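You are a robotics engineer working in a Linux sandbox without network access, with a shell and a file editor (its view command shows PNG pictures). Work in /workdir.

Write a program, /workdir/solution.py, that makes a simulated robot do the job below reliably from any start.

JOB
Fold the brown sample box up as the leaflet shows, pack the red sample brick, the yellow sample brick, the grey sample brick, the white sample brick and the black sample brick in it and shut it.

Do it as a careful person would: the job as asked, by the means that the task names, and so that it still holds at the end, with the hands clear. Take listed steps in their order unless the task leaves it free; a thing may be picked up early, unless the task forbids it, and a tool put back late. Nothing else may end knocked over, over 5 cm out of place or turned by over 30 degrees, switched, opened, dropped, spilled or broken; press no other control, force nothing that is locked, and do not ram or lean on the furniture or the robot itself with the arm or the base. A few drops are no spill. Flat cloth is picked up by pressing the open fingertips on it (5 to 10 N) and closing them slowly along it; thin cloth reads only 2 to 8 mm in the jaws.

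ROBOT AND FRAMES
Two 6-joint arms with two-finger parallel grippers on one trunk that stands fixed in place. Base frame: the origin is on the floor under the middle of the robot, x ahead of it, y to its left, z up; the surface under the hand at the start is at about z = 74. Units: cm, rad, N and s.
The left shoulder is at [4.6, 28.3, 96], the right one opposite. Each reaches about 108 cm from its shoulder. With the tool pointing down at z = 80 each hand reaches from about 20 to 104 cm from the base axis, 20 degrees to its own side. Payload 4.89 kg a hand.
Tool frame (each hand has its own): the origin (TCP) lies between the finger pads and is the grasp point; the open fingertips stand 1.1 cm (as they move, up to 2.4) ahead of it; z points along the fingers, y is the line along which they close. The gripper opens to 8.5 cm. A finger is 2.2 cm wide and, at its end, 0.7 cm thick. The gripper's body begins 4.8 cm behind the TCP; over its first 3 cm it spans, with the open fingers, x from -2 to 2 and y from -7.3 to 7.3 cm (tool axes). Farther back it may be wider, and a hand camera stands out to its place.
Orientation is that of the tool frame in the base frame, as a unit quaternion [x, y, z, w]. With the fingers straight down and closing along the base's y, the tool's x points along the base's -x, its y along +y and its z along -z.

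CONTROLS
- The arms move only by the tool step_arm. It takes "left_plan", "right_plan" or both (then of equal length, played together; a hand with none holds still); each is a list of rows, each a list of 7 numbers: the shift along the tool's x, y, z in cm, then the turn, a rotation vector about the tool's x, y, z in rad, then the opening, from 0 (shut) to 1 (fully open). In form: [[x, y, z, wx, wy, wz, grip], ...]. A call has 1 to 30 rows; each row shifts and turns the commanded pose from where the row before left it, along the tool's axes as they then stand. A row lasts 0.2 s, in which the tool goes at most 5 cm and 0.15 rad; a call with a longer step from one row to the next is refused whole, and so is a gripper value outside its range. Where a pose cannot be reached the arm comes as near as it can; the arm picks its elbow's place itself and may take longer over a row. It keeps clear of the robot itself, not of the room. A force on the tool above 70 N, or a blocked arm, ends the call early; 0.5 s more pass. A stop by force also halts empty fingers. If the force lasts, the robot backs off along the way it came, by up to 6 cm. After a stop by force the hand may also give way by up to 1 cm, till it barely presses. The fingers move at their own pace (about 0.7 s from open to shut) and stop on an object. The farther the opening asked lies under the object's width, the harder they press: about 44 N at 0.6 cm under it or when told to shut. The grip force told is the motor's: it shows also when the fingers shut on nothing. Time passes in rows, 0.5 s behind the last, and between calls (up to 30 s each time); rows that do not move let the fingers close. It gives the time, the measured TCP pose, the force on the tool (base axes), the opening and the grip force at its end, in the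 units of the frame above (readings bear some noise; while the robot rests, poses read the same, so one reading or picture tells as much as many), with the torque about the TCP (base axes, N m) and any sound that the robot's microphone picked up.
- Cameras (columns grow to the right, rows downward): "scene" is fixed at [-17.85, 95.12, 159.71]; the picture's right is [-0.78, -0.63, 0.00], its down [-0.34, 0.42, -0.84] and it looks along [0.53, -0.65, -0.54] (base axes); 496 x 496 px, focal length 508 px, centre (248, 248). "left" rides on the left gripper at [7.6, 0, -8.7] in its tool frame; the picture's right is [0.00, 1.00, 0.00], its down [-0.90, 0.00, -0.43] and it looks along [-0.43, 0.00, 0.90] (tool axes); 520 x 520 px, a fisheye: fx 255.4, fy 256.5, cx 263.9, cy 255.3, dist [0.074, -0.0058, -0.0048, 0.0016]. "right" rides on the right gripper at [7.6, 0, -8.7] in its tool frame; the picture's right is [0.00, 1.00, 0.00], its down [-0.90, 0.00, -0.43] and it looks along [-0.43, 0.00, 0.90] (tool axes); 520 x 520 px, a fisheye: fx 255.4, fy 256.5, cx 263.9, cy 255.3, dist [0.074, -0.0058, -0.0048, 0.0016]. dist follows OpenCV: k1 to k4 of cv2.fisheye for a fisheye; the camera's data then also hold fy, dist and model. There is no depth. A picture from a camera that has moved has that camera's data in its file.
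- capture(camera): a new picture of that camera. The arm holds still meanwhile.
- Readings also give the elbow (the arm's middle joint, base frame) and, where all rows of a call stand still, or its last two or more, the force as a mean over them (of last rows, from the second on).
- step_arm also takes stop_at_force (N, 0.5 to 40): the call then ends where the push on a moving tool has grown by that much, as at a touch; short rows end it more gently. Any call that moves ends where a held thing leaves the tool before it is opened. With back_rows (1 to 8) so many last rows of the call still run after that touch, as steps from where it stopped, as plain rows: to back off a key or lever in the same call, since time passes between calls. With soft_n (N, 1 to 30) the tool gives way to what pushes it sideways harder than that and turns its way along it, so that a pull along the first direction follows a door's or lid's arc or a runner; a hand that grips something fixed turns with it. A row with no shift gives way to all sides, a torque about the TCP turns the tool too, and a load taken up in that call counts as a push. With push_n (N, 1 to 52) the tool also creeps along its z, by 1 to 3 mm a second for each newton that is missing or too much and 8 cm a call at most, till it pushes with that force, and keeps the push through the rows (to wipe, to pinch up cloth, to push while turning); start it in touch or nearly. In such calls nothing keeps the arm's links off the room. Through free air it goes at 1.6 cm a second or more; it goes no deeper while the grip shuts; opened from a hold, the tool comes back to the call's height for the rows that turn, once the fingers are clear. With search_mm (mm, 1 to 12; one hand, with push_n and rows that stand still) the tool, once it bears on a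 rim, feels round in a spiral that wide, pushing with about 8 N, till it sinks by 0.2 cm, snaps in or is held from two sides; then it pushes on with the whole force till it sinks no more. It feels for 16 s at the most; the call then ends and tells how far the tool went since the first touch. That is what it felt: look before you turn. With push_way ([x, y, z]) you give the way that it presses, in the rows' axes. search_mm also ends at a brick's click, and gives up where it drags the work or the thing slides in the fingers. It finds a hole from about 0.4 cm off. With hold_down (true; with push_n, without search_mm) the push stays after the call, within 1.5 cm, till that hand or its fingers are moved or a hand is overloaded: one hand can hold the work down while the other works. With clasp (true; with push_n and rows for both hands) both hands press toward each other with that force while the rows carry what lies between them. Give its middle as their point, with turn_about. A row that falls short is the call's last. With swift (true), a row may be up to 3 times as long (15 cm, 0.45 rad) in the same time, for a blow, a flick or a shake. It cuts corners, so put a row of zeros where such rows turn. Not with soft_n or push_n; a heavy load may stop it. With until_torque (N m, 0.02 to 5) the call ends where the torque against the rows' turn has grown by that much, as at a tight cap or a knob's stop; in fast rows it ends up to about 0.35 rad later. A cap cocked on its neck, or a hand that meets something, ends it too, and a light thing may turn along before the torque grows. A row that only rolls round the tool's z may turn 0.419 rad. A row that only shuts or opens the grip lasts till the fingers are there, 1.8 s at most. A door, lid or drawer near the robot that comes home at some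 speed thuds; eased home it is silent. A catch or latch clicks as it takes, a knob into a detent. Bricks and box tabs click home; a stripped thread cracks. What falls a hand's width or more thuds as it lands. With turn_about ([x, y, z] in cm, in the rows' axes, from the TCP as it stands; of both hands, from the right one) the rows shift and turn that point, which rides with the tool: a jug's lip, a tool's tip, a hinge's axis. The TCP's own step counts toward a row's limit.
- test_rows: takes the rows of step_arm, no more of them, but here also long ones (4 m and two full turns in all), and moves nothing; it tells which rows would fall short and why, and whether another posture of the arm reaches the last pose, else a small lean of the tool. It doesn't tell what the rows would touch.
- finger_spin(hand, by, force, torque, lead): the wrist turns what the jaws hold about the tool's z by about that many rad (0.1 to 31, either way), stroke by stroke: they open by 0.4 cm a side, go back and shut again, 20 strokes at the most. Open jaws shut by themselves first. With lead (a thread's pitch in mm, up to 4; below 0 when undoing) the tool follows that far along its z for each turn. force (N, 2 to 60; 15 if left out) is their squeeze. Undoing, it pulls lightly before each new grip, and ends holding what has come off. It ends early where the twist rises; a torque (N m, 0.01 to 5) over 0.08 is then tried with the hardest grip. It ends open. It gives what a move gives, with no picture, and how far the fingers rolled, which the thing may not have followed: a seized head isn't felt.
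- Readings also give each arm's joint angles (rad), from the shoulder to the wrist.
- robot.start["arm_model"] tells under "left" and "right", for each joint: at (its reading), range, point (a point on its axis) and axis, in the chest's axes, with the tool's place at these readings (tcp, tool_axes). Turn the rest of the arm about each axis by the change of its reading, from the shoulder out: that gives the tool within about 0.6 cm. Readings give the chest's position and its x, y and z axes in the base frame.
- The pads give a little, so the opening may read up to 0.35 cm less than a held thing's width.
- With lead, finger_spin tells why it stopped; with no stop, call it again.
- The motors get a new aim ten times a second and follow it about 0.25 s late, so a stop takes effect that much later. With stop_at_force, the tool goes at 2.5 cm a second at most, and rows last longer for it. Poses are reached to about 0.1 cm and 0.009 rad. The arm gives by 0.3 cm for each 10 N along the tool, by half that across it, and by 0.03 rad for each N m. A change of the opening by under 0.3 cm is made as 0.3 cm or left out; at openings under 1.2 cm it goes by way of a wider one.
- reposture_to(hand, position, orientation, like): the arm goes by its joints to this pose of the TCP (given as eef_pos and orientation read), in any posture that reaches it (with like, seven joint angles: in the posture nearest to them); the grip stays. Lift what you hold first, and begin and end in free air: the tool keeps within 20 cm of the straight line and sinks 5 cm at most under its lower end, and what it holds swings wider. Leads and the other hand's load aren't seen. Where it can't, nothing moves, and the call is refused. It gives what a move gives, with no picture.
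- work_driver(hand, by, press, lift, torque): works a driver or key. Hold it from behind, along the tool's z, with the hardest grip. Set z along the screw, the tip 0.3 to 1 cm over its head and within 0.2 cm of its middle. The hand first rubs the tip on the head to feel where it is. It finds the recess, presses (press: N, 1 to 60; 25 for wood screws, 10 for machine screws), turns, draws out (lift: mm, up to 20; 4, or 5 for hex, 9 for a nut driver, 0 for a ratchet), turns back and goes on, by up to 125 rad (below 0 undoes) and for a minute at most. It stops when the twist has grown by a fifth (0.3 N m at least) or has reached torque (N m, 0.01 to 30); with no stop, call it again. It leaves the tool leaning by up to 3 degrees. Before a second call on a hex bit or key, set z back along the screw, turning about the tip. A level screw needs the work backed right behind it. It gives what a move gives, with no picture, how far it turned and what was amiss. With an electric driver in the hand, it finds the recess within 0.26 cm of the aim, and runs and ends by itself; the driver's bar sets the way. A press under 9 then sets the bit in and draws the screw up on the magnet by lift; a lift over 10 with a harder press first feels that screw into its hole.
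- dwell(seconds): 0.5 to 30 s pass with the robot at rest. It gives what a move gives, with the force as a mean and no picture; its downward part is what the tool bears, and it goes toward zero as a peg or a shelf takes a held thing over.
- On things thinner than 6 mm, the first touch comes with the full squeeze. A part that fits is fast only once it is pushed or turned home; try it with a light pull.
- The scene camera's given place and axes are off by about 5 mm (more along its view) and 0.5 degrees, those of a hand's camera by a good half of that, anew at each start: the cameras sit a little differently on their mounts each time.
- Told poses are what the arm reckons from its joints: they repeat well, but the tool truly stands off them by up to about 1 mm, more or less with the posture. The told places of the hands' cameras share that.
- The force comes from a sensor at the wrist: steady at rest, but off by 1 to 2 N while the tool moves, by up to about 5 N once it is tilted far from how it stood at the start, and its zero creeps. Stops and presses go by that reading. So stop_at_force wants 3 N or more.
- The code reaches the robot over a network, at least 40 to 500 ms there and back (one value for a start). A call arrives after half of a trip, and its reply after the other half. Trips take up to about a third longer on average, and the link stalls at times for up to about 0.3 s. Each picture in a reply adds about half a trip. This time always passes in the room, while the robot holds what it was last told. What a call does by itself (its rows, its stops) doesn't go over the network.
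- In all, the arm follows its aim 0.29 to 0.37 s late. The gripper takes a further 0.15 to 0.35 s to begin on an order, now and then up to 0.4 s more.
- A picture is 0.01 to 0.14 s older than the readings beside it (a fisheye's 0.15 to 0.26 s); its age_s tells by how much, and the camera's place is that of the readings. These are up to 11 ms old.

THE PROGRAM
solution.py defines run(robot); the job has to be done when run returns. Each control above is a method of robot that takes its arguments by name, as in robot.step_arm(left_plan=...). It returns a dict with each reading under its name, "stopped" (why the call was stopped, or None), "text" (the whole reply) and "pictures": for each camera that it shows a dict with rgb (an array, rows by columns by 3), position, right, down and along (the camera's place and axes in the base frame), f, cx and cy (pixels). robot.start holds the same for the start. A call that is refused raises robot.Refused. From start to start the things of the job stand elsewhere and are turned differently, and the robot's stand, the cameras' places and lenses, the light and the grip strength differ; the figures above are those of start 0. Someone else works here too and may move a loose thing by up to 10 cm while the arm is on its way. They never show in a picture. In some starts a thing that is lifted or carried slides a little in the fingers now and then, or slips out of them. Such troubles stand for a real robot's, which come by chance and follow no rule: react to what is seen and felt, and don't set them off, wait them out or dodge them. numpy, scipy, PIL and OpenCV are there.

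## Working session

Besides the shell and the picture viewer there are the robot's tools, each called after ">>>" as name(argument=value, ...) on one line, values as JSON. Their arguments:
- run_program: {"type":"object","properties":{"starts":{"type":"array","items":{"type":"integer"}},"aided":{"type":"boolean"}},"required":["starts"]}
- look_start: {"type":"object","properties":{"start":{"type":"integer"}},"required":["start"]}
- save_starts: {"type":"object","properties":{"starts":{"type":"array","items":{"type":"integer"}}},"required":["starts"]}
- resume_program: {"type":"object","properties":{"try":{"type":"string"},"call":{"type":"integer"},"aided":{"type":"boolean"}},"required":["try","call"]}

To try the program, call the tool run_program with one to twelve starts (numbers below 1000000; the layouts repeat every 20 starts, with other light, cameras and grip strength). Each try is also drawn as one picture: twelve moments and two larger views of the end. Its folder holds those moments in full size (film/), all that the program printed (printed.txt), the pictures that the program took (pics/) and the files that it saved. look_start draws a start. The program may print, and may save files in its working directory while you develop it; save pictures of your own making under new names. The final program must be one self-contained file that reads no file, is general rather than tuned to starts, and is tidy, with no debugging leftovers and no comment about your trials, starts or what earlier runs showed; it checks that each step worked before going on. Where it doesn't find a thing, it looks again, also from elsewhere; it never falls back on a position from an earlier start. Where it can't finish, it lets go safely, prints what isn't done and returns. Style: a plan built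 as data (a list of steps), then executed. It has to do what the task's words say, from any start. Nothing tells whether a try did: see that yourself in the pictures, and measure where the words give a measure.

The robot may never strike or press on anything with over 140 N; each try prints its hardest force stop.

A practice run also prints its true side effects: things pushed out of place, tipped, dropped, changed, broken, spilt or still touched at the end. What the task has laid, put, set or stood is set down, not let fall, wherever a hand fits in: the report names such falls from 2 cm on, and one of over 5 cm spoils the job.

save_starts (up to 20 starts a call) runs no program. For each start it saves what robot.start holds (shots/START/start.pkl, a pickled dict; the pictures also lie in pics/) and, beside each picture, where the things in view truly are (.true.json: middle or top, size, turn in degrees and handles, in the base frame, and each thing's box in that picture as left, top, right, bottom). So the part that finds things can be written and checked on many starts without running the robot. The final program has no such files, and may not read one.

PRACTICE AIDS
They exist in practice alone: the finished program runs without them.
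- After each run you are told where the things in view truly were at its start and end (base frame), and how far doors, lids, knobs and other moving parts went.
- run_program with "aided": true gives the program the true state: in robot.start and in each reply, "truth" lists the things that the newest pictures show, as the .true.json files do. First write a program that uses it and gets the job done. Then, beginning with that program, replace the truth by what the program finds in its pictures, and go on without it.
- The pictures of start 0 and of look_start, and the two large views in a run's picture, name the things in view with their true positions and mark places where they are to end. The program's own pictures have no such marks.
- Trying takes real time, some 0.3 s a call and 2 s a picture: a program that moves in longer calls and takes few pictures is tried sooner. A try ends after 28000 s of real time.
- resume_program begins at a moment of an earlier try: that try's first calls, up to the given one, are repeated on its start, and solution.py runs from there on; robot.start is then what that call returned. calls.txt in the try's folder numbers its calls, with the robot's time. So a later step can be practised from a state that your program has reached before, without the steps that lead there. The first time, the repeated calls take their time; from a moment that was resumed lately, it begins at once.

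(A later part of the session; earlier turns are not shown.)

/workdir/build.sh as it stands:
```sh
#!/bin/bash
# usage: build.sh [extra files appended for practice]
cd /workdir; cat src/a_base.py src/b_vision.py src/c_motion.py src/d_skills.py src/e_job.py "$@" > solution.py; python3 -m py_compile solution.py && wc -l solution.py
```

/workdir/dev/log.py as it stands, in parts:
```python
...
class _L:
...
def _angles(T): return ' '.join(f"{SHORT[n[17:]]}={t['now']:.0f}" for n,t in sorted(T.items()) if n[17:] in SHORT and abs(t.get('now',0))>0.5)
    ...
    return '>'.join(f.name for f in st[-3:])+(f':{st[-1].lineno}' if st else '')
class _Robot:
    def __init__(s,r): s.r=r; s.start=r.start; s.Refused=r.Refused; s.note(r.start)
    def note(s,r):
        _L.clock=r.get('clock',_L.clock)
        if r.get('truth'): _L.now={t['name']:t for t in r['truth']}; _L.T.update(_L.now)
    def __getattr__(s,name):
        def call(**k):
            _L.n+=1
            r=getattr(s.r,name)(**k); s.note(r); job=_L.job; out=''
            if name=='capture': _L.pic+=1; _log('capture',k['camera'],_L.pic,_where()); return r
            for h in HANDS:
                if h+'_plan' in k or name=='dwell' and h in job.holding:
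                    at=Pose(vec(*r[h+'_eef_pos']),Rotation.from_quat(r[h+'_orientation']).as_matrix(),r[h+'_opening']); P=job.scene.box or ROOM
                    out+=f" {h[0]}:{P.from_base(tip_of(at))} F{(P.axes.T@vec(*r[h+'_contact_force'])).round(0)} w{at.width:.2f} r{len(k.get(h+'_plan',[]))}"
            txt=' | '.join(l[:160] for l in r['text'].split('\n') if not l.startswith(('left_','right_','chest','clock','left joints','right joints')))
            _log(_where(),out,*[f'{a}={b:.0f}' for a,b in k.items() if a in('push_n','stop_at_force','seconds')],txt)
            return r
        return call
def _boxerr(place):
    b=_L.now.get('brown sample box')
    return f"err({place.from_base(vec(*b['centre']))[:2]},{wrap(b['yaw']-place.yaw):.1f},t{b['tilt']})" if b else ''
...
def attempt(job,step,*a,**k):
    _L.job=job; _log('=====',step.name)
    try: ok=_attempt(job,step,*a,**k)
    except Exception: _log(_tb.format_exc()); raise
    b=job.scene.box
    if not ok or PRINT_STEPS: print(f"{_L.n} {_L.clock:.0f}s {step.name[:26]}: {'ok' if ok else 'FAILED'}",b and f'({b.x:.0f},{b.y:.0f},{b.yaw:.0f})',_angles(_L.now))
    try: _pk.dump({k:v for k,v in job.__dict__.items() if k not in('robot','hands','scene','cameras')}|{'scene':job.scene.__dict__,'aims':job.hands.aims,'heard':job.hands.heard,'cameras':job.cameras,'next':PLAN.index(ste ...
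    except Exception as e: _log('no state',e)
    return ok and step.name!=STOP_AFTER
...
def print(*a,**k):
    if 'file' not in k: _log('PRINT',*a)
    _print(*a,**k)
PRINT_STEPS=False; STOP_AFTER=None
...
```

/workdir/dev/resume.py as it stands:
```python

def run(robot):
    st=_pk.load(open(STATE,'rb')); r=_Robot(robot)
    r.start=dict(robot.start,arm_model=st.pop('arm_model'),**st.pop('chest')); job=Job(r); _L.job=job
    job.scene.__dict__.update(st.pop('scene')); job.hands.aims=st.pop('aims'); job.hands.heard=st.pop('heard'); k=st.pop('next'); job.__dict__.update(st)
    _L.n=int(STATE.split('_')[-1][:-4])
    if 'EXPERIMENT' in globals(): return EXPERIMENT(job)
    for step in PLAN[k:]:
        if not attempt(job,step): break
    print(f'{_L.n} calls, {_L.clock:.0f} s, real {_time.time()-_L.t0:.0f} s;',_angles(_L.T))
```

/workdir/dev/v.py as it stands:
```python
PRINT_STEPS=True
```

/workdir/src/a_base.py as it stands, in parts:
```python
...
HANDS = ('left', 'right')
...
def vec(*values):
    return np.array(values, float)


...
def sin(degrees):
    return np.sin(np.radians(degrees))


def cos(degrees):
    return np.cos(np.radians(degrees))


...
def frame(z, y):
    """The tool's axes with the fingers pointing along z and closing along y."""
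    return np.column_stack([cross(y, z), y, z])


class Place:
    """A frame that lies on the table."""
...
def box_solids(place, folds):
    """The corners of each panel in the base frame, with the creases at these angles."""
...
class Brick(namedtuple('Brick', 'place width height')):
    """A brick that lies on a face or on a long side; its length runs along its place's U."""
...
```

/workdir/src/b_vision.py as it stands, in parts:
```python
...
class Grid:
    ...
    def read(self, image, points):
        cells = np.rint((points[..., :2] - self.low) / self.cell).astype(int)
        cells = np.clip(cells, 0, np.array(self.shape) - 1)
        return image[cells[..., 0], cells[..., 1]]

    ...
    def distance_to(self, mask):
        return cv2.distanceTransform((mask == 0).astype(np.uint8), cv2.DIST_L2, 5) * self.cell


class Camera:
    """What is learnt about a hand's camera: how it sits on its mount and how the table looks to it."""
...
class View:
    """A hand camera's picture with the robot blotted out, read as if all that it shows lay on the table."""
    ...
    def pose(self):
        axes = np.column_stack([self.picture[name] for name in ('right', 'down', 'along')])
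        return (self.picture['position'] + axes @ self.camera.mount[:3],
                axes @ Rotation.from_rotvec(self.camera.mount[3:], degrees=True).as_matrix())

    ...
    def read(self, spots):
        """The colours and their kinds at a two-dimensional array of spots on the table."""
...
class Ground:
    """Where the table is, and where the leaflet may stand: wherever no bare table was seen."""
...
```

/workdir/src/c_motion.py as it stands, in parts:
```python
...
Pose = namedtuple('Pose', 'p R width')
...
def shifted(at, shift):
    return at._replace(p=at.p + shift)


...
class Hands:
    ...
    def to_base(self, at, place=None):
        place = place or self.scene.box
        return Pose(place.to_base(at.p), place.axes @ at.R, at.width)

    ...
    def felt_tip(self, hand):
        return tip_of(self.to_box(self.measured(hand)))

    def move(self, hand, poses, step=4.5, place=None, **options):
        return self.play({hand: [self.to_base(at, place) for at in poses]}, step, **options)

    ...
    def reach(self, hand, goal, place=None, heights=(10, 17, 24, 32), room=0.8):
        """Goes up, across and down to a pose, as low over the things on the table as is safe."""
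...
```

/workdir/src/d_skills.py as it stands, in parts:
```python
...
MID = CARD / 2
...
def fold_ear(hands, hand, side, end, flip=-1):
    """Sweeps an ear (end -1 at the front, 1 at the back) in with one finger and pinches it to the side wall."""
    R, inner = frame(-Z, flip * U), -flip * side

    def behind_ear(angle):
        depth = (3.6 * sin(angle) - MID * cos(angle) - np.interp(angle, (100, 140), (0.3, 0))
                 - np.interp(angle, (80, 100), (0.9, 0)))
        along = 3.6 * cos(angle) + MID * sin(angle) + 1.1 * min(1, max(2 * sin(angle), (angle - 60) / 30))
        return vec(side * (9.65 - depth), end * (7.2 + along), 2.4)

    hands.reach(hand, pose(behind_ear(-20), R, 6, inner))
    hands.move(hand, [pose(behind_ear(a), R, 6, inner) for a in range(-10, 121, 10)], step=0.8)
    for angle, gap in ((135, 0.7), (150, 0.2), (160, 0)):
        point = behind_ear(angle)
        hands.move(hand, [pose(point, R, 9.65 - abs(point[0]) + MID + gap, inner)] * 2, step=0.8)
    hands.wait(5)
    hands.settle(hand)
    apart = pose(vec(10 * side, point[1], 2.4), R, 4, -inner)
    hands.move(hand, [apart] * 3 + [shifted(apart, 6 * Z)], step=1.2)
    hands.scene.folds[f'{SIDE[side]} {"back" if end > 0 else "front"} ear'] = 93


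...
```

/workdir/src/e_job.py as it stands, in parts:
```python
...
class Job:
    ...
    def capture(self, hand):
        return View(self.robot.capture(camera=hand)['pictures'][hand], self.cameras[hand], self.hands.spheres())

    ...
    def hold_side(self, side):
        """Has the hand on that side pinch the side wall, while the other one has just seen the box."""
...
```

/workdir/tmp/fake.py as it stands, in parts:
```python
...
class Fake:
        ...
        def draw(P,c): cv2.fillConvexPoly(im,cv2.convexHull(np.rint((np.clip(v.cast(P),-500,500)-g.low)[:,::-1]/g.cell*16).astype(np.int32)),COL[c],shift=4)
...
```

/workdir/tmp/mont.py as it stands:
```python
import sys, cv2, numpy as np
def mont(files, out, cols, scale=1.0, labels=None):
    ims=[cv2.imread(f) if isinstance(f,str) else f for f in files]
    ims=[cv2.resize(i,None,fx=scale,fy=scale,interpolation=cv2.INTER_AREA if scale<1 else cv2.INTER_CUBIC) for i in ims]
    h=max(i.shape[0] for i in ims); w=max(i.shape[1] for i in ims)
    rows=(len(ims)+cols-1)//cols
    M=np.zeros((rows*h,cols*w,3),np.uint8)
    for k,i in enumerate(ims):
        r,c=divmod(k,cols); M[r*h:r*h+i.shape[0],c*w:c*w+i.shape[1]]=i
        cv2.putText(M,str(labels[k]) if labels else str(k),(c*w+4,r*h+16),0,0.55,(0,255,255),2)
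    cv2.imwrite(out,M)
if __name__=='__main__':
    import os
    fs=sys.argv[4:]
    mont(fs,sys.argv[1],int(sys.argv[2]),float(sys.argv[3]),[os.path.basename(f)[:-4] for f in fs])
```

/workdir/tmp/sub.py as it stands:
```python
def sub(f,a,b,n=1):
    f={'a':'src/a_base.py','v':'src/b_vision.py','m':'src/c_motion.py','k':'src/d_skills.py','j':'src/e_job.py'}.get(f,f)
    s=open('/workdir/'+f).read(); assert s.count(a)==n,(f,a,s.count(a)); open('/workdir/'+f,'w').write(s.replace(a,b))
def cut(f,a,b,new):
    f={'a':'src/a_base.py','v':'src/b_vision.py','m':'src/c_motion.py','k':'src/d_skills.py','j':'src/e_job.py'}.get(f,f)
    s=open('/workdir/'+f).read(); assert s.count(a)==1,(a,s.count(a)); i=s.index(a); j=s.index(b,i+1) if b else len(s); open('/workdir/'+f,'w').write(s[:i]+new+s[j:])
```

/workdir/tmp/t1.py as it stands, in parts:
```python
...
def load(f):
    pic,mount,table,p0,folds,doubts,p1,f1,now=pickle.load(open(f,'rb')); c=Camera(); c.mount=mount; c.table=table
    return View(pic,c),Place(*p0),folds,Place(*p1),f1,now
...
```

```bash
cd /workdir && cat tmp/dry.txt; grep -E "FIT" runs/037_start3/log.txt | cut -c1-230 | head -8;  awk '/fold the left front ear in/{f=1} f' runs/037_start3/log.txt | cut -c1-230 | head -52; grep -n "def .*ear" -A28 dev/sk1.py | head -70
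```

```text
7 ok (-1, 'right', 0, 40, 1) (47,-18,-90) (51,-6,-180) (47,-11,-150) aside 1/0 leaf 2.7 sim 950s calls 464 pics 53 cpu 29
8 ok (1, 'left', 0, 0, 1) (51,-2,-90) (55,0,-180) (47,-11,-150) aside 3/0 leaf 8.9 sim 988s calls 492 pics 55 cpu 21
9 ok (1, 'left', 0, 0, -1) (51,-2,-90) (55,0,-180) (47,-11,-150) aside 0/0 leaf 4.4 sim 909s calls 445 pics 52 cpu 21
10 ok (1, 'left', 0, 0, 1) (51,2,-90) (55,0,-180) (47,-11,-150) aside 4/0 leaf 7.0 sim 1028s calls 508 pics 56 cpu 24
11 FAIL fold one side wall up Trouble('the arms have no room to move blank')
    [('fold_first_side', 1485), ('plan_start', 1411), ('choose', 766)]
12 ok (-1, 'right', 0, 0, 1) (51,-2,-90) (55,0,-180) (47,-11,-150) aside 0/0 leaf 5.6 sim 930s calls 448 pics 52 cpu 26
13 ok (1, 'left', 0, 0, 1) (51,2,-90) (55,0,-180) (47,-11,-150) aside 2/0 leaf 7.5 sim 962s calls 478 pics 54 cpu 24
14 ok (-1, 'left', 0, 0, 1) (55,-22,-90) (55,0,-180) (50,-11,-150) aside 2/0 leaf 10.9 sim 974s calls 477 pics 54 cpu 25
15 ok (1, 'right', 0, 0, 1) (51,-6,-90) (55,0,-180) (47,-11,-150) aside 5/1 leaf 6.8 sim 1050s calls 518 pics 57 cpu 25
16 ok (1, 'left', 0, 0, 1) (51,-6,-90) (55,0,-180) (50,-11,-150) aside 2/1 leaf 7.0 sim 973s calls 477 pics 54 cpu 23
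17 ok (-1, 'left', 0, 40, 1) (51,-2,-90) (55,0,-180) (47,-11,-150) aside 3/0 leaf 9.2 sim 1006s calls 499 pics 55 cpu 26
18 ok (-1, 'left', 0, 0, 1) (51,-2,-90) (55,0,-180) (47,-11,-150) aside 3/0 leaf 5.1 sim 1024s calls 497 pics 55 cpu 25
19 ok (1, 'left', 0, 0, 1) (51,2,-90) (55,0,-180) (47,-11,-150) aside 3/0 leaf 8.5 sim 986s calls 491 pics 55 cpu 21
0 ok (1, 'left', 0, 40, 1) (51,-2,-90) (55,0,-180) (47,-11,-150) aside 2/0 leaf 5.7 sim 958s calls 477 pics 54 cpu 23
1 ok (1, 'right', 0, 0, 1) (51,2,-90) (55,0,-180) (47,-11,-150) aside 4/0 leaf 4.9 sim 1034s calls 510 pics 57 cpu 33
2 ok (1, 'left', 0, 0, -1) (51,2,-90) (55,0,-180) (53,-11,-150) aside 1/0 leaf 5.8 sim 946s calls 463 pics 53 cpu 22
4 ok (1, 'left', 0, 0, -1) (51,2,-90) (55,0,-180) (47,-11,-150) aside 2/0 leaf 9.4 sim 957s calls 475 pics 54 cpu 20
5 ok (1, 'left', 0, 0, 1) (51,-2,-90) (55,0,-180) (47,-11,-150) aside 3/0 leaf 5.4 sim 1021s calls 495 pics 55 cpu 20
6 ok (1, 'left', 0, 0, 1) (51,2,-90) (55,0,-180) (47,-11,-150) aside 1/0 leaf 11.8 sim 953s calls 461 pics 53 cpu 20
[44 67s]   FIT (48.77,-3.97,-88.1) moved([-0.02  0.27],-0.1) err([ 0.02 -0.17],0.1,t0) agree 629  | TRUE  [-0.36  0.04  0.52  0.1   0.52  0.23] [ 0.43 -0.02 -0.28  0.08 -0.38 -0.05]
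[64 106s]   FIT (48.75,-3.99,-88.1) moved([ 0.02 -0.02],-0.0) err([ 0.   -0.15],0.1,t0) agree 1108  | TRUE  [0.13 0.29 0.68 0.45 0.07 0.02] [ 0.19  0.23 -0.23  0.31 -0.19  0.04]
[64 106s]   MISFIT 0.0
[64 106s]   MISFIT 0.0
[64 106s]   MISFIT 0.0
[64 106s]   MISFIT 0.0
[64 106s]   MISFIT 0.0
[64 106s]   MISFIT 0.0
[182 358s] ===== fold the left front ear in
[183 360s] park>reach>rise:715  l:[-7.74  2.11 24.  ] F[-0.  0. -0.] w5.01 r2 
[184 365s] free>park>reach:727  l:[-46.19  -7.45  34.2 ] F[0. 1. 0.] w5.01 r19 
[185 366s] free>park>reach:729  l:[-46.24  -7.34  34.01] F[-0.  0.  1.] w5.01 r1 
[186 368s] hold_side>release>rise:715  r:[ 2.84 -0.11  9.79] F[-0.  0. -0.] w0.00 r3 
[187 374s] look>hover>reach:727  r:[ 7.58  2.3  18.83] F[-1. -0. -0.] w0.00 r26 
[188 375s] look>hover>reach:729  r:[ 7.57  2.19 18.96] F[-0.  0. -0.] w0.00 r1 
[189 376s] see>look>hover:851  r:[ 7.56  2.19 18.95] F[-0. -0. -0.] w0.00 r2 
[190 376s] capture right 25 see>look>capture:1259
[190 376s]   FIT (51.22,-6.23,-90.2) moved([-0.04  0.02],0.0) err([ 0.07 -0.22],0.2,t0) agree 126 Ls=84 Rs=85 | TRUE LBe=-1 Ls=83 RBe=-4 RFe=-4 Rs=83
[190 376s]   MISFIT 0.0
[191 380s] pinch_side>pinch>reach:727  r:[9.65 2.03 9.94] F[-1. -0.  0.] w3.20 r13 
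[192 381s] pinch_side>pinch>reach:729  r:[9.74 2.06 5.97] F[-0.  0.  0.] w3.20 r1 
[193 383s] hold_side>pinch_side>pinch:866  r:[9.71 2.07 3.86] F[-1. -0.  0.] w3.20 r1 stop_at_force=8 
[194 386s] hold_side>pinch_side>pinch:868  r:[9.73 2.03 0.75] F[-0. -0.  1.] w0.29 r5 
[195 391s] look>hover>reach:727  l:[-7.72  2.19 19.13] F[-0.  0.  0.] w5.01 r19 
[196 392s] look>hover>reach:729  l:[-7.61  2.21 19.23] F[-0.  1.  0.] w5.01 r1 
[197 394s] see>look>hover:851  l:[-7.62  2.2  19.22] F[-1.  1.  0.] w5.01 r2 
[198 394s] capture left 26 see>look>capture:1259
[198 394s]   FIT (51.23,-6.30,-90.5) moved([0.07 0.01],-0.2) err([ 0.   -0.23],0.5,t0) agree 104 Ls=83 Rs=90 | TRUE Ls=83 RBe=-4 RFe=-4 Rs=90
[198 394s]   MISFIT 0.0
[199 398s] fold_ear>fold_ear>reach:727  l:[-15.31  -9.77   9.98] F[-0.  1.  0.] w6.01 r13 
[200 399s] fold_ear>fold_ear>reach:729  l:[-15.18  -9.79   2.41] F[-0.  0.  1.] w6.01 r2 
[201 404s] fold_ear>fold_ear:965  l:[-9.63 -6.82  2.51] F[-3. -5.  2.] w6.32 r16 
[202 406s] fold_ear>fold_ear:968  l:[-8.73 -5.93  2.51] F[-2. -1.  2.] w3.64 r3 
[203 407s] fold_ear>fold_ear:968  l:[-8.89 -5.34  2.42] F[-2. -1.  2.] w2.27 r2 
[204 409s] fold_ear>fold_ear:968  l:[-9.   -5.06  2.44] F[-2. -1.  1.] w1.44 r2 
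[205 415s] fold_ear>fold_ear>wait:668  r:[9.65 2.09 0.71] F[2. 1. 0.] w0.33 r0 seconds=5 
[206 418s] fold_ear>fold_ear:972  l:[-7.94 -4.96  8.41] F[-0. -0. -0.] w4.04 r8 
[207 419s] hover>reach>rise:715  l:[-7.94 -4.95  9.99] F[-0.  1.  0.] w4.04 r1 
[208 422s] look>hover>reach:727  l:[-7.49  2.42 19.11] F[ 0.  0. -0.] w4.04 r13 
[209 424s] look>hover>reach:729  l:[-7.41  2.43 19.02] F[-0.  0.  0.] w4.04 r1 
[210 425s] see>look>hover:851  l:[-7.41  2.43 19.03] F[-0.  0.  0.] w4.04 r2 
[211 425s] capture left 27 see>look>capture:1259
[211 425s]   FIT (51.10,-6.27,-90.3) moved([-0.03 -0.12],0.1) err([ 0.03 -0.1 ],0.3,t0) agree 104 LFe=3 Ls=83 Rs=90 Rw=2 | TRUE Ls=83 RBe=-4 RFe=-4 Rs=90 Wt=1
[211 425s]   MISFIT 0.0
[211 425s] PRINT Could not fold the left front ear in: the left front ear stands at 3 degrees.
[212 427s] park>reach>rise:715  l:[-7.35  2.56 24.06] F[-0.  0. -0.] w4.04 r2 
[213 432s] free>park>reach:727  l:[-46.32  -7.23  33.95] F[-0.  0.  0.] w4.04 r19 
[214 433s] free>park>reach:729  l:[-46.22  -7.33  33.98] F[-0.  0.  0.] w4.04 r1 
[215 435s] free>release>let_go:882  r:[9.65 2.17 0.8 ] F[-0. -0. -0.] w3.20 r3 
[216 436s] release>let_go>rise:715  r:[ 9.65  2.17 10.07] F[-0. -0. -0.] w3.20 r3 
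[217 438s] park>reach>rise:715  r:[ 9.61  2.2  24.11] F[-0. -0. -0.] w3.20 r4 
[218 441s] free>park>reach:727  r:[33.75 -6.91 34.04] F[-1. -0. -0.] w3.20 r10 
[219 442s] free>park>reach:729  r:[33.74 -6.89 33.89] F[-0.  0. -0.] w3.20 r1 
[220 447s] look>hover>reach:727  r:[ 7.62  2.22 19.01] F[ 0. -0.  0.] w3.20 r18 
[221 448s] look>hover>reach:729  r:[ 7.65  2.27 18.93] F[-0. -0. -0.] w3.20 r1 
[222 449s] see>look>hover:851  r:[ 7.65  2.26 18.92] F[-0. -0. -1.] w3.20 r2 
[223 449s] capture right 28 see>look>capture:1259
[223 449s]   FIT (51.12,-6.22,-90.3) moved([-0.05  0.02],0.0) err([ 0.08 -0.12],0.3,t0) agree 124 LFe=3 Ls=84 Rs=85 | TRUE LBe=-1 Ls=83 RBe=-4 RFe=-4 Rs=83 Wt=1
[223 449s]   MISFIT 0.0
[224 453s] pinch_side>pinch>reach:727  r:[ 9.6   2.02 10.06] F[-0. -0.  0.] w3.20 r13 
52:def ear(b,h,sg,e,wend=2.3,ts=85):
53-    ys=-1
54-    R=frame(-Z,-U); side=1*sg
55-    def P(u,v): return A(sg*u,e*v,2.4)
56-    w=6.0
57-    b.use(h,w,side)
58-    u0=9.65+3.3*np.cos(np.radians(ts))
59-    def at(a,r=3.6):
60-        s,c=np.sin(np.radians(a)),np.cos(np.radians(a))
61-        cu=u0-r*s+0.125*c; cv=7.2+r*c+0.125*s
62-        return P(cu+(0.9 if a<80 else 0.9*max(0,(100-a)/20)),cv+1.1*min(1,s*2))
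63-    b.go(h,[(at(-20)+Z*8,R),(at(-20),R)])
64-    b.go(h,[(at(a),) for a in range(-10,121,10)],step=0.8); b.log('ear swept',h)
65-    way=[]
66-    b.use(h,w,-side)
67-    b.go(h,[(P(u0+0.4,4.8),)],step=0.8); b.log('ear in',h)
68-    for ww in np.linspace(w,wend,4)[1:]:
69-        b.use(h,ww,-side); b.go(h,[(P(u0+0.15,4.8),)]*2)
70-    dwell(b,5); b.log('ear held',h)
71-    b.use(h,w,-side); b.go(h,[(P(u0+0.7,4.8),)]*3+[(P(u0+0.7,4.8)+Z*5,)],step=1); b.log('ear done')
```

```bash
cd /workdir && P=runs/037_start3/pics; ls $P/*.png | tail -14 | tr '\n' ' '; python3 tmp/mont.py tmp/m.png 3 1.0 $(ls $P/*.png | tail -10 | head -6); grep -n "def ear" -A26 dev/sk2.py dev/sk3.py dev/e*.py | head -60; grep -h "ear swept\|ear held\|ear done\|ear in" runs/0{1,2}*/printed.txt | tail -16
```

```text
runs/037_start3/pics/170_right.png runs/037_start3/pics/184_right.png runs/037_start3/pics/189_right.png runs/037_start3/pics/198_left.png runs/037_start3/pics/219_left.png runs/037_start3/pics/228_right.png runs/037_start3/pics/237_left.png runs/037_start3/pics/251_left.png runs/037_start3/pics/264_right.png runs/037_start3/pics/273_left.png runs/037_start3/pics/287_left.png runs/037_start3/pics/300_right.png runs/037_start3/pics/309_left.png runs/037_start3/pics/323_left.png dev/sk2.py:65:def ear(b,h,sg,e,top=160,start=-20):
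dev/sk2.py-66-    R=frame(-Z,-U); side=sg
dev/sk2.py-67-    def at(a,r=3.6):
dev/sk2.py-68-        s,c=np.sin(np.radians(a)),np.cos(np.radians(a))
dev/sk2.py-69-        d=r*s-0.125*c-0.3*(1-min(1,max(0,a-100)/40))-(0.9 if a<80 else 0.9*max(0,(100-a)/20))
dev/sk2.py-70-        return A(sg*(9.65-d),e*(7.2+r*c+0.125*s+1.1*min(1,max(s*2,(a-60)/30))),2.4)
dev/sk2.py-71-    b.use(h,6.0,side)
dev/sk2.py-72-    b.go(h,[(at(start)+Z*8,R),(at(start),R)])
dev/sk2.py-73-    b.go(h,[(at(a),) for a in range(start+10,121,10)],step=0.8); b.log('ear swept',h)
dev/sk2.py-74-    for a,g in ((135,0.7),(150,0.2),(top,0)):
dev/sk2.py-75-        p=at(a); w=9.65-abs(p[0])+0.125+g
dev/sk2.py-76-        b.use(h,w,side); b.go(h,[(p,)]*2,step=0.8); b.log('ear %d'%a,h)
dev/sk2.py-77-    dwell(b,5); b.log('ear held',h)
dev/sk2.py-78-    b.sync(h); b.use(h,4.0,-side); p=A(sg*10.0,p[1],2.4); b.go(h,[(p,)]*3+[(p+Z*6,)],step=1.2); b.log('ear done')
dev/sk2.py-79-def pinch(b,H,sg,v=2.0):
dev/sk2.py-80-    RH=frame(-Z,-U); b.use(H,3,0); b.off[H]=A(0,0,2.4); G=A(sg*9.65,v,1.0)
dev/sk2.py-81-    b.go(H,[(G+Z*9,RH)]); b.sync(H); b.go(H,[(G,RH)]+[(G,RH,0)]*4); b.log('pinch',H)
dev/sk2.py-82-    return G,RH
dev/sk2.py-83-def letgo(b,H):
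dev/sk2.py-84-    b.sync(H); t=b.ctip(H); b.go(H,[(t,None,3)]*3+[(t+Z*10,)]); b.sync(H)
dev/sk2.py-85-def brick(b,h,name,u):
dev/sk2.py-86-    t=b.T[name+' sample brick']; p=b.B.T@(A(*t['centre'])-b.c); y=b.B.T@rot(Z,t['yaw'])@U
dev/sk2.py-87-    x0=b.R(h)[:,0]; want=U if h=='right' else -U
dev/sk2.py-88-    if np.cross(y,-Z)@unit(want-V)<0: y=-y
dev/sk2.py-89-    R=frame(-Z,y); b.use(h,8.5); b.off[h]=A(0,0,tipz(6.4)); p[2]=0.35
dev/sk2.py-90-    b.go(h,[(p+Z*9,R),(p,R)]); b.go(h,[(p,R,5)]*3); b.log('grip',h)
dev/sk2.py-91-    b.go(h,[(p+Z*7,R)]); 
127s/244 ear held l:[-10.14   4.88   2.36] F[-0.2  0.4  0.6] w2.37 LBe=64 Ls=85 Rs=83 RBe=-4 RFe=-4 LFe=87 box=[0.  0.2 0.1],-88,t0
130s/249 ear done Rs=83 LBe=64 Ls=84 RBe=-4 RFe=-4 LFe=87 box=[0.  0.2 0.1],-88,t0
147s/279 ear swept r:[ 6.66 -6.85  1.66] F[-0.9 -0.8  0. ] w6.04 RFe=112 Ls=84 Rs=87 LFe=87 LBe=64 box=[0.  0.2 0.1],-88,t0
149s/283 ear in r:[10.29 -5.01  1.65] F[ 0.1 -0.9 -0.3] w6.04 RFe=113 Rs=84 Ls=84 LFe=87 LBe=64 box=[0.  0.2 0.1],-88,t0
160s/304 ear held r:[10.12 -4.82  2.39] F[-0.2  0.3 -0.5] w2.31 RFe=148 Rs=87 Ls=84 LFe=87 LBe=64 box=[0.1 0.3 0.1],-88,t0
163s/309 ear done Ls=84 RFe=87 LFe=87 Rs=81 LBe=64 box=[0.1 0.3 0.1],-88,t0
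169s/322 ear swept r:[6.72 6.63 2.48] F[-0.4  1.  -0.6] w6.04 RBe=122 Ls=84 Rs=86 LFe=87 LBe=64 RFe=87 box=[0.1 0.3 0.1],-88,t0
171s/326 ear in r:[10.39  4.79  2.4 ] F[ 0.2  0.5 -0.3] w6.04 RBe=64 Rs=83 Ls=84 LFe=87 LBe=64 RFe=87 box=[0.1 0.3 0.1],-88,t0
182s/343 ear held r:[10.11  4.79  2.37] F[-0.2  0.2 -0.4] w2.37 RBe=64 Rs=86 Ls=84 LFe=87 LBe=64 RFe=87 box=[0.1 0.3 0.1],-88,t0
184s/348 ear done Ls=84 RBe=64 LFe=87 Rs=84 LBe=64 RFe=87 box=[0.1 0.3 0.1],-88,t0
252s/12 ear swept r:[6.53 6.59 2.31] F[-0.6  1.1 -0.7] w6.01 Ls=90 RBe=116 LBe=64 Rs=89 LFe=90 Iw=95 Wt=84 box=[0.  0.  0.2],-89,t0
263s/24 ear held r:[8.37 5.02 2.31] F[ 3.4  2.1 -0.4] w1.48 Ls=90 RBe=158 Rs=90 LBe=64 LFe=90 Iw=95 Wt=84 Fw=89 box=[-0.1 -0.2  0.1],-89,t0
265s/28 ear done Ls=90 LBe=64 RBe=93 LFe=90 Rs=92 Iw=95 Wt=84 Fw=89 box=[0.  0.  0.2],-88,t0
279s/43 ear swept l:[-6.68  6.6   2.45] F[-0.1  1.3  0.3] w6.01 Rs=90 LBe=119 RBe=93 Ls=90 Iw=95 Wt=84 Fw=89 box=[ 0.1 -0.1  0.2],-88,t0
289s/54 ear held l:[-8.3   4.95  2.41] F[0.4 0.9 0.5] w1.44 Rs=90 LBe=160 Ls=90 RBe=93 Iw=95 Wt=84 Fw=89 box=[-0.  -0.1  0.2],-88,t0
292s/57 ear done Rs=90 RBe=93 LBe=95 Ls=91 Iw=95 Wt=84 Fw=89 box=[0.  0.  0.2],-88,t0
```

View /workdir/tmp/m.png

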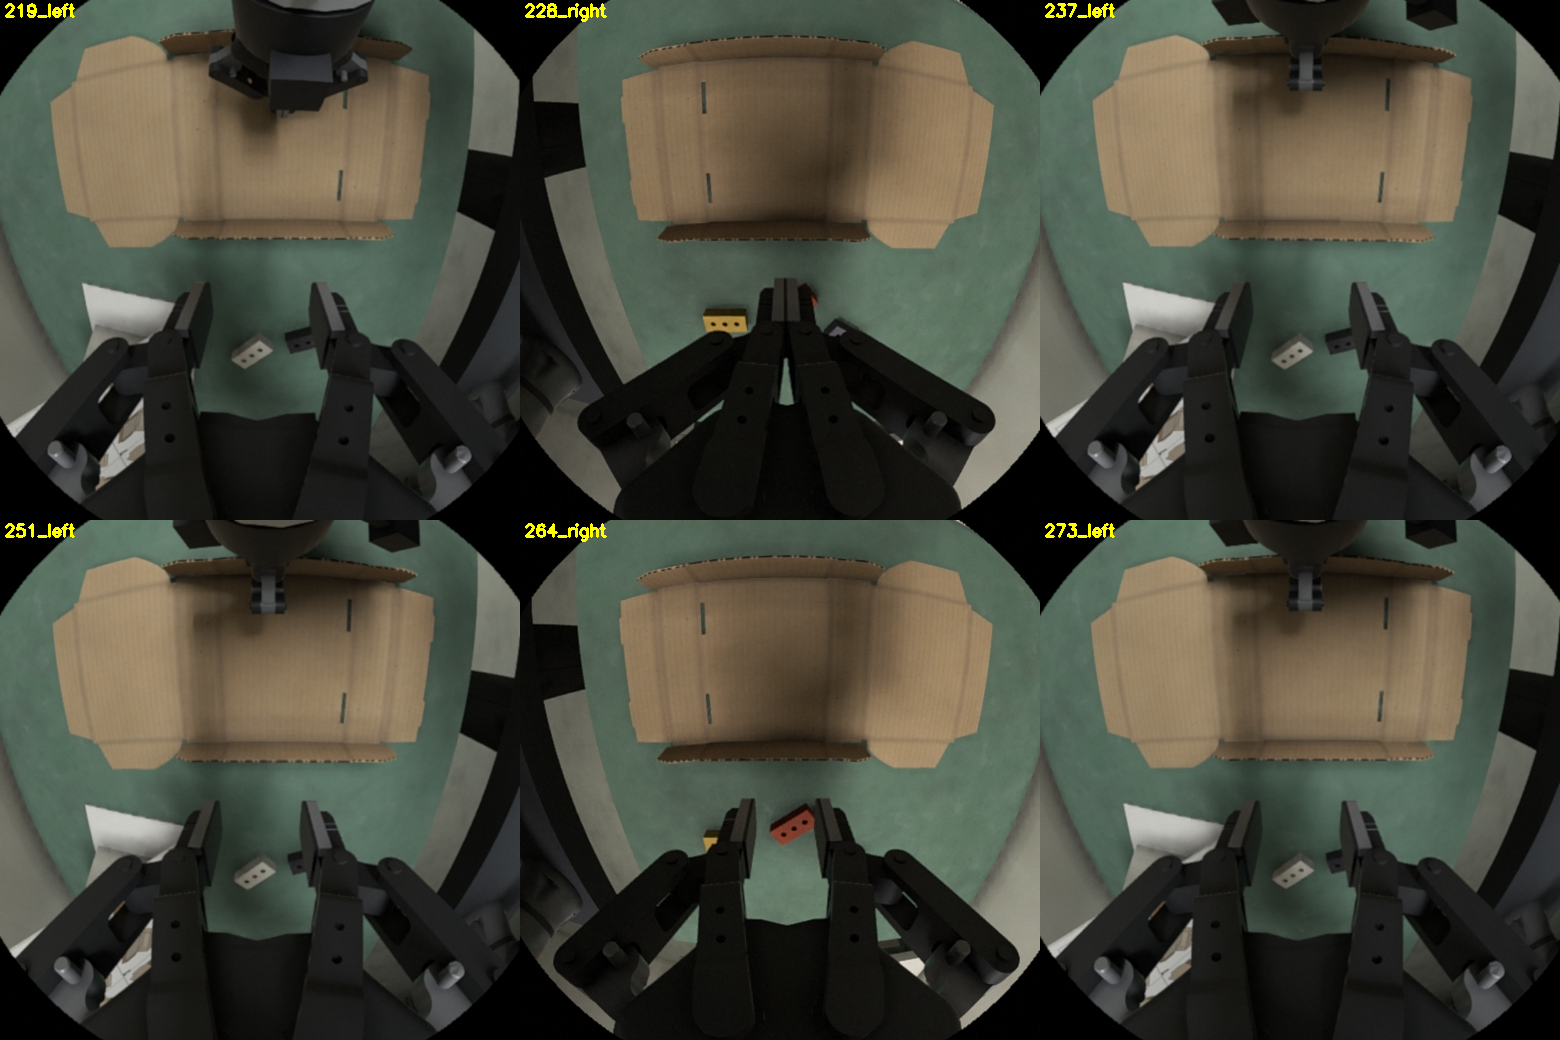

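```bash
cd /workdir && grep -n "ear(" dev/e*.py | cut -c1-220; grep -h "ear swept" runs/00*/printed.txt runs/01*/printed.txt | head -8; cat > dev/x.py <<'E'
STATE='/workdir/runs/037_start3/state_03_182.pkl'
def snap(job,tag,cam='scene'):
    job.robot.capture(camera=cam); r=job.hands.reading
    b=_L.now.get('brown sample box')
    print(tag,_angles(_L.now),_boxerr(job.scene.box),*[f"{h[0]}:{job.hands.felt_tip(h)} F{(job.scene.box.axes.T@vec(*r[h+'_contact_force'])).round(1)}" for h in HANDS])
def EXPERIMENT(job):
    hands=job.hands; job.hold_side(1); side=end=-1; hand='left'; flip=-1
    R, inner = frame(-Z, flip * U), -flip * side
    def behind_ear(angle):
        depth = (3.6 * sin(angle) - MID * cos(angle) - np.interp(angle, (100, 140), (0.3, 0))
                 - np.interp(angle, (80, 100), (0.9, 0)))
        along = 3.6 * cos(angle) + MID * sin(angle) + 1.1 * min(1, max(2 * sin(angle), (angle - 60) / 30))
        return vec(side * (9.65 - depth), end * (7.2 + along), 2.4)
    hands.reach(hand, pose(behind_ear(-20), R, 6, inner)); snap(job,'start')
    for a in range(0,121,15):
        hands.move(hand, [pose(behind_ear(a), R, 6, inner)], step=0.8); snap(job,a); job.robot.capture(camera='left')
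E
./build.sh dev/log.py dev/resume.py dev/x.py
```

```text
dev/e16.py:6:    ear(b,'right',1,1,start=30)
dev/e16.py:9:    ear(b,'left',-1,1,start=30)
dev/e9.py:6:    ear(b,'left',-1,-1); b.log('',cam='left'); ear(b,'left',-1,1)
dev/e9.py:10:    ear(b,'right',1,-1); ear(b,'right',1,1)
92s/177 ear swept l:[-6.8  -6.59  2.33] F[ 0.4 -0.8  1. ] w6.01 LFe=118 Rs=83 Ls=88 RBe=-4 RFe=-4 box=[0.1 0.2 0.1],-88,t0
114s/221 ear swept l:[-6.79  6.64  2.32] F[-0.2  0.7  0.9] w6.04 LBe=124 Rs=83 Ls=87 RBe=-4 RFe=-4 LFe=87 box=[0.  0.2 0.1],-88,t0
147s/279 ear swept r:[ 6.66 -6.85  1.66] F[-0.9 -0.8  0. ] w6.04 RFe=112 Ls=84 Rs=87 LFe=87 LBe=64 box=[0.  0.2 0.1],-88,t0
169s/322 ear swept r:[6.72 6.63 2.48] F[-0.4  1.  -0.6] w6.04 RBe=122 Ls=84 Rs=86 LFe=87 LBe=64 RFe=87 box=[0.1 0.3 0.1],-88,t0
1781 solution.py
```

>>> resume_program(try="037_start3", call=182, aided=true)

```text
start 3: the program crashed; ended at 359 s after 0 calls; force stops 0; side effects: sample box is still touched; picture: runs/038_start3/film.png
truly, at the start (base frame, cm): brown sample box middle [48.6, -4.0, 74.1], turned -88.0 degrees; red sample brick middle [54.6, -27.9, 74.9], turned 36.0 degrees; brown sample box inside top [48.8, -4.0, 74.3], turned -88.0 degrees; yellow sample brick middle [44.5, -26.2, 74.9], turned 2.0 degrees; grey sample brick middle [63.9, -21.0, 74.9], turned -35.0 degrees; white sample brick middle [55.2, 24.6, 74.9], turned 44.0 degrees; black sample brick middle [46.6, 21.9, 74.9], turned -162.0 degrees; leaflet middle [76.5, 35.3, 87.3], turned -101.0 degrees; brown sample box left lid wing middle [67.6, 7.6, 74.1], turned to 0.0 degrees (shut 90.0, open 0.0); brown sample box left back ear middle [57.9, 8.3, 74.1], turned to 0.0 degrees (shut 90.0, open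 0.0); brown sample box right back ear middle [58.7, -15.7, 74.1], turned to 0.0 degrees (shut 90.0, open 0.0); brown sample box right side middle [49.0, -16.0, 74.1], turned to 0.0 degrees (shut 90.0, open 0.0); brown sample box left side middle [48.2, 8.0, 74.1], turned to 0.0 degrees (shut 90.0, open 0.0); brown sample box right lid wing middle [68.3, -14.4, 74.1], turned to 0.0 degrees (shut 90.0, open 0.0); brown sample box lid middle [67.6, -3.4, 74.1], turned to 0.0 degrees (shut 90.0, open 0.0); brown sample box right front ear middle [39.0, -16.4, 74.1], turned to -0.0 degrees (shut 90.0, open 0.0)
truly, at the end (base frame, cm): brown sample box middle [51.0, -6.3, 74.1], turned -90.0 degrees; red sample brick middle [54.6, -27.9, 74.9], turned 36.0 degrees; brown sample box inside top [51.2, -6.3, 74.3], turned -90.0 degrees; yellow sample brick middle [44.5, -31.1, 74.9], turned 2.0 degrees; grey sample brick middle [63.0, -34.4, 74.9], turned -34.0 degrees; white sample brick middle [55.2, 24.6, 74.9], turned 44.0 degrees; black sample brick middle [46.6, 21.9, 74.9], turned -162.0 degrees; brown sample box right side middle [51.0, -16.2, 76.5], turned to 83.3 degrees (shut 90.0, open 0.0); brown sample box back wall middle [60.8, -6.3, 74.1], turned to 0.1 degrees (shut 90.0, open 0.0); brown sample box front wall middle [41.2, -6.3, 74.2], turned to 0.0 degrees (shut 90.0, open 0.0); brown sample box right back ear middle [60.7, -16.4, 76.4], turned to -4.5 degrees (shut 90.0, open 0.0); brown sample box right front ear middle [41.0, -16.4, 76.5], turned to -4.5 degrees (shut 90.0, open 0.0); brown sample box wall top middle [38.5, -6.3, 74.2], turned to -0.0 degrees (shut 90.0, open 0.0); brown sample box left side middle [51.0, 3.7, 76.5], turned to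 83.1 degrees (shut 90.0, open 0.0); brown sample box inner wall middle [35.9, -6.2, 74.2], turned to -0.0 degrees (shut 90.0, open 0.0); brown sample box left back ear middle [60.7, 3.7, 76.5], turned to -1.1 degrees (shut 90.0, open 0.0)
truly, parts that move: brown sample box left lid wing turns from 90 (shut) to 0 (open) degrees: 0 at the start, 0 to 0 on the way, 0 at the end; brown sample box left back ear turns from 90 (shut) to 0 (open) degrees: 0 at the start, -14.5 to 0.1 on the way, -1.1 at the end; brown sample box right back ear turns from 90 (shut) to 0 (open) degrees: 0 at the start, -16.5 to 0 on the way, -4.5 at the end; brown sample box right side turns from 90 (shut) to 0 (open) degrees: 0 at the start, 0 to 142 on the way, 83.3 at the end; brown sample box left side turns from 90 (shut) to 0 (open) degrees: 0 at the start, 0 to 141.4 on the way, 83.1 at the end; brown sample box right lid wing turns from 90 (shut) to 0 (open) degrees: 0 at the start, 0 to 0.1 on the way, 0.1 at the end; brown sample box lid turns from 90 (shut) to 0 (open) degrees: 0 at the start, -0.1 to 0.1 on the way, 0.1 at the end; brown sample box right front ear turns from 90 (shut) to 0 (open) degrees: -0 at the start, -16.5 to -0 on the way, -4.5 at the end
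Traceback (most recent call last):
  File "solution.py", line 1758, in run
    st=_pk.load(open(STATE,'rb')); r=_Robot(robot)
EOFError: Ran out of input
```

```bash
cd /workdir && python3 - <<'E'
exec(open('/workdir/tmp/sub.py').read())
sub('dev/log.py',"class _Robot:\n    def __init__(s,r): s.r=r;","def _module():\n    import sys,types\n    m=types.ModuleType(__name__); m.__dict__.update(globals()); sys.modules[__name__]=m\nclass _Robot:\n    def __init__(s,r): _module(); s.r=r;")
sub('dev/resume.py',"st=_pk.load(open(STATE,'rb')); r=_Robot(robot)","r=_Robot(robot); st=MAKE_STATE(r) if 'MAKE_STATE' in globals() else _pk.load(open(STATE,'rb'))")
E
cat >> dev/x.py <<'E'
def MAKE_STATE(r):
    s=_pk.load(open('/workdir/shots/3/start.pkl','rb')); pics,T=_pk.load(open('/workdir/runs/037_start3/cal_064.pkl','rb'))
    cams={h:Camera() for h in HANDS}; views=[]
    for h,m in zip(HANDS,([0.13,0.29,0.68,0.45,0.07,0.02],[0.19,0.23,-0.23,0.31,-0.19,0.04])): cams[h].mount=vec(*m)
    for p,_,k,t in pics: cams[HANDS[k]].table=t; views.append(View(p,cams[HANDS[k]],np.zeros((0,4))))
    g=Ground(views[:8],box_solids(Place(48.7,-4,-88),{}))
    aims={h:Pose(vec(*r.start[h+'_eef_pos']),Rotation.from_quat(r.start[h+'_orientation']).as_matrix(),r.start[h+'_opening']) for h in HANDS}
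    return dict(arm_model=s['arm_model'],chest={k:s[k] for k in ('chest position','chest axes')},scene=dict(box=Place(51.2,-6.25,-90.2),folds={'left side':84,'right side':84},bricks={},ground=g),aims=aims,heard='',next=4,cameras=cams,holding={'right':'floor'},first_side=1,work_place=Place(51,-6,-90))
E
./build.sh dev/log.py dev/resume.py dev/x.py
```

```text
1792 solution.py
```

>>> resume_program(try="037_start3", call=182, aided=true)

```text
start 3: the program ran to its end; ended at 421 s after 46 calls; force stops 0; side effects: sample box right side is still touched; sample box left side is still touched; sample box left front ear is still touched; picture: runs/039_start3/film.png
truly, at the start (base frame, cm): brown sample box middle [48.6, -4.0, 74.1], turned -88.0 degrees; red sample brick middle [54.6, -27.9, 74.9], turned 36.0 degrees; brown sample box inside top [48.8, -4.0, 74.3], turned -88.0 degrees; yellow sample brick middle [44.5, -26.2, 74.9], turned 2.0 degrees; grey sample brick middle [63.9, -21.0, 74.9], turned -35.0 degrees; white sample brick middle [55.2, 24.6, 74.9], turned 44.0 degrees; black sample brick middle [46.6, 21.9, 74.9], turned -162.0 degrees; leaflet middle [76.5, 35.3, 87.3], turned -101.0 degrees; brown sample box left lid wing middle [67.6, 7.6, 74.1], turned to 0.0 degrees (shut 90.0, open 0.0); brown sample box left back ear middle [57.9, 8.3, 74.1], turned to 0.0 degrees (shut 90.0, open 0.0); brown sample box right back ear middle [58.7, -15.7, 74.1], turned to 0.0 degrees (shut 90.0, open 0.0); brown sample box right side middle [49.0, -16.0, 74.1], turned to 0.0 degrees (shut 90.0, open 0.0); brown sample box left side middle [48.2, 8.0, 74.1], turned to 0.0 degrees (shut 90.0, open 0.0); brown sample box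 right lid wing middle [68.3, -14.4, 74.1], turned to 0.0 degrees (shut 90.0, open 0.0); brown sample box lid middle [67.6, -3.4, 74.1], turned to 0.0 degrees (shut 90.0, open 0.0); brown sample box right front ear middle [39.0, -16.4, 74.1], turned to -0.0 degrees (shut 90.0, open 0.0)
truly, at the end (base frame, cm): brown sample box middle [51.7, -6.3, 74.3], turned -93.0 degrees; red sample brick middle [54.6, -27.9, 74.9], turned 36.0 degrees; brown sample box inside top [51.9, -6.3, 74.4], turned -93.0 degrees; yellow sample brick middle [44.5, -31.1, 74.9], turned 2.0 degrees; grey sample brick middle [63.0, -34.4, 74.9], turned -34.0 degrees; white sample brick middle [55.2, 24.6, 74.9], turned 44.0 degrees; black sample brick middle [46.6, 21.9, 74.9], turned -162.0 degrees; brown sample box right side middle [51.2, -15.9, 76.6], turned to 90.0 degrees (shut 90.0, open 0.0); brown sample box left front ear middle [42.2, 2.2, 76.1], turned to 1.1 degrees (shut 90.0, open 0.0); brown sample box right back ear middle [60.9, -16.7, 76.5], turned to -4.4 degrees (shut 90.0, open 0.0); brown sample box left side middle [52.2, 1.7, 76.0], turned to 134.7 degrees (shut 90.0, open 0.0); brown sample box front wall middle [41.9, -5.7, 74.4], turned to -2.1 degrees (shut 90.0, open 0.0); brown sample box wall top middle [39.2, -5.6, 74.3], turned to 0.9 degrees (shut 90.0, open 0.0); brown sample box right front ear middle [41.2, -15.6, 76.8], turned to -4.5 degrees (shut 90.0, open 0.0); brown sample box inner wall middle [36.6, -5.4, 74.3], turned to 1.0 degrees (shut 90.0, open 0.0); brown sample box back wall middle [61.4, -6.8, 74.1], turned to 1.0 degrees (shut 90.0, open 0.0)
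truly, parts that move: brown sample box left lid wing turns from 90 (shut) to 0 (open) degrees: 0 at the start, 0 to 0 on the way, 0 at the end; brown sample box left back ear turns from 90 (shut) to 0 (open) degrees: 0 at the start, -1.1 to 0 on the way, -1.1 at the end; brown sample box right back ear turns from 90 (shut) to 0 (open) degrees: 0 at the start, -4.5 to 0 on the way, -4.4 at the end; brown sample box right side turns from 90 (shut) to 0 (open) degrees: 0 at the start, 0 to 90.1 on the way, 90 at the end; brown sample box left side turns from 90 (shut) to 0 (open) degrees: 0 at the start, 0 to 134.7 on the way, 134.7 at the end; brown sample box right lid wing turns from 90 (shut) to 0 (open) degrees: 0 at the start, 0 to 0.1 on the way, 0 at the end; brown sample box lid turns from 90 (shut) to 0 (open) degrees: 0 at the start, -0.1 to 0 on the way, 0 at the end; brown sample box right front ear turns from 90 (shut) to 0 (open) degrees: -0 at the start, -4.5 to -0 on the way, -4.5 at the end
start LFe=-1 Ls=83 RBe=-4 RFe=-4 Rs=90 err([-0.02 -0.2 ],0.4,t0) l:[-15.22  -9.8    2.41] F[-0.   0.4  0.6] r:[9.63 2.04 0.79] F[-0.1 -0.5 -0.3]
0 LFe=5 Ls=86 RBe=-4 RFe=-4 Rs=90 err([-0.02 -0.3 ],0.4,t0) l:[-14.06 -10.87   2.43] F[-0.6  0.5  0.1] r:[9.66 2.04 0.78] F[-0.2  0.1 -0.3]
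15 LFe=12 Ls=93 RBe=-4 RFe=-4 Rs=90 err([ 0.08 -0.4 ],1.4,t0) l:[-13.05 -11.27   2.39] F[-1.9  0.4  0.3] r:[9.67 2.04 0.78] F[ 1.  -0.1 -0.4]
30 Fw=-2 Iw=1 LFe=15 Ls=102 RBe=-4 RFe=-4 Rs=90 err([ 0.08 -0.4 ],1.4,t0) l:[-12.21 -11.49   2.4 ] F[-2.9  0.2  2. ] r:[9.68 2.04 0.82] F[1.2 0.1 0.3]
45 Bw=1 Fw=-4 Iw=2 LFe=15 Ls=110 RBe=-4 RFe=-4 Rs=90 Wt=1 err([ 0.08 -0.2 ],0.4,t1) l:[-11.5  -11.07   2.39] F[-3.8 -1.5  1. ] r:[9.77 2.11 0.82] F[2.6 1.9 1.6]
60 Bw=2 Fw=-6 Iw=3 LFe=16 Ls=116 RBe=-4 RFe=-4 Rs=90 Wt=2 err([ 0.08 -0.1 ],0.4,t2) l:[-10.9  -10.42   2.34] F[-3.7 -3.1  1.3] r:[9.79 2.15 0.86] F[3.8 3.  1.9]
75 Bw=2 Fw=-7 Iw=4 LFe=15 Ls=119 RBe=-4 RFe=-4 Rs=90 Wt=2 err([ 0.08 -0.  ],-0.6,t2) l:[-10.5   -9.51   2.44] F[-4.2 -3.5  1.4] r:[9.77 2.19 0.88] F[4.  2.8 3. ]
90 Bw=2 Fw=-8 Iw=4 LFe=13 Ls=126 RBe=-4 RFe=-4 Rs=90 Wt=2 err([ 0.08 -0.  ],-0.6,t2) l:[-9.96 -8.61  2.44] F[-4.1 -3.5  2.2] r:[9.77 2.18 0.89] F[3.2 2.9 2.3]
105 Bw=1 Fw=-2 Iw=1 LFe=1 Ls=134 RBe=-4 RFe=-4 Rs=90 Wt=1 err([ 0.08 -0.  ],-0.6,t1) l:[-9.51 -7.62  2.46] F[-3.  -3.   2.1] r:[9.71 2.13 0.8 ] F[1.8 2.1 0. ]
120 Bw=1 Fw=-2 Iw=1 LFe=1 Ls=135 RBe=-4 RFe=-4 Rs=90 Wt=1 err([0.08 0.5 ],-2.6,t1) l:[-9.71 -6.83  2.39] F[-4.4 -5.7  1.7] r:[9.78 2.26 0.79] F[ 3.2  5.1 -0.1]
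```

```bash
cd /workdir && python3 - <<'E'
exec(open('/workdir/tmp/sub.py').read())
sub('k',"end * (7.2 + along), 2.4)","end * (7.2 + along), 1.0)")
sub('k',"apart = pose(vec(10 * side, point[1], 2.4), R, 4, -inner)","apart = pose(vec(10 * side, *point[1:]), R, 4, -inner)")
sub('k',"shifted(apart, 6 * Z)","shifted(apart, 7 * Z)")
s=open('/workdir/dev/x.py').read(); i=s.index('def EXPERIMENT'); j=s.index('def MAKE_STATE')
open('/workdir/dev/x.py','w').write(s[:i]+s[j:].replace("bricks={},","bricks={n:Brick(Place(*p),3,1.9) for n,p in dict(red=(54.6,-27.9,36),yellow=(44.5,-31.1,2),grey=(63,-34.4,-34),white=(55.2,24.6,44),black=(46.6,21.9,18)).items()},").replace("first_side=1,","first_side=1,keep_out=g.grid.distance_to(g.grid.draw([Place(51,-6,-90).to_base(np.array([(u,v,0) for u in (-18,18) for v in (-22,31)]))])),"))
# truth of all parts after each step, from the scene camera
sub('dev/log.py',"    b=job.scene.box\n","    b=job.scene.box\n    if PRINT_STEPS and _L.T: job.robot.capture(camera='scene')\n")
E
./build.sh dev/log.py dev/resume.py dev/x.py dev/v.py
```

```text
1783 solution.py
```

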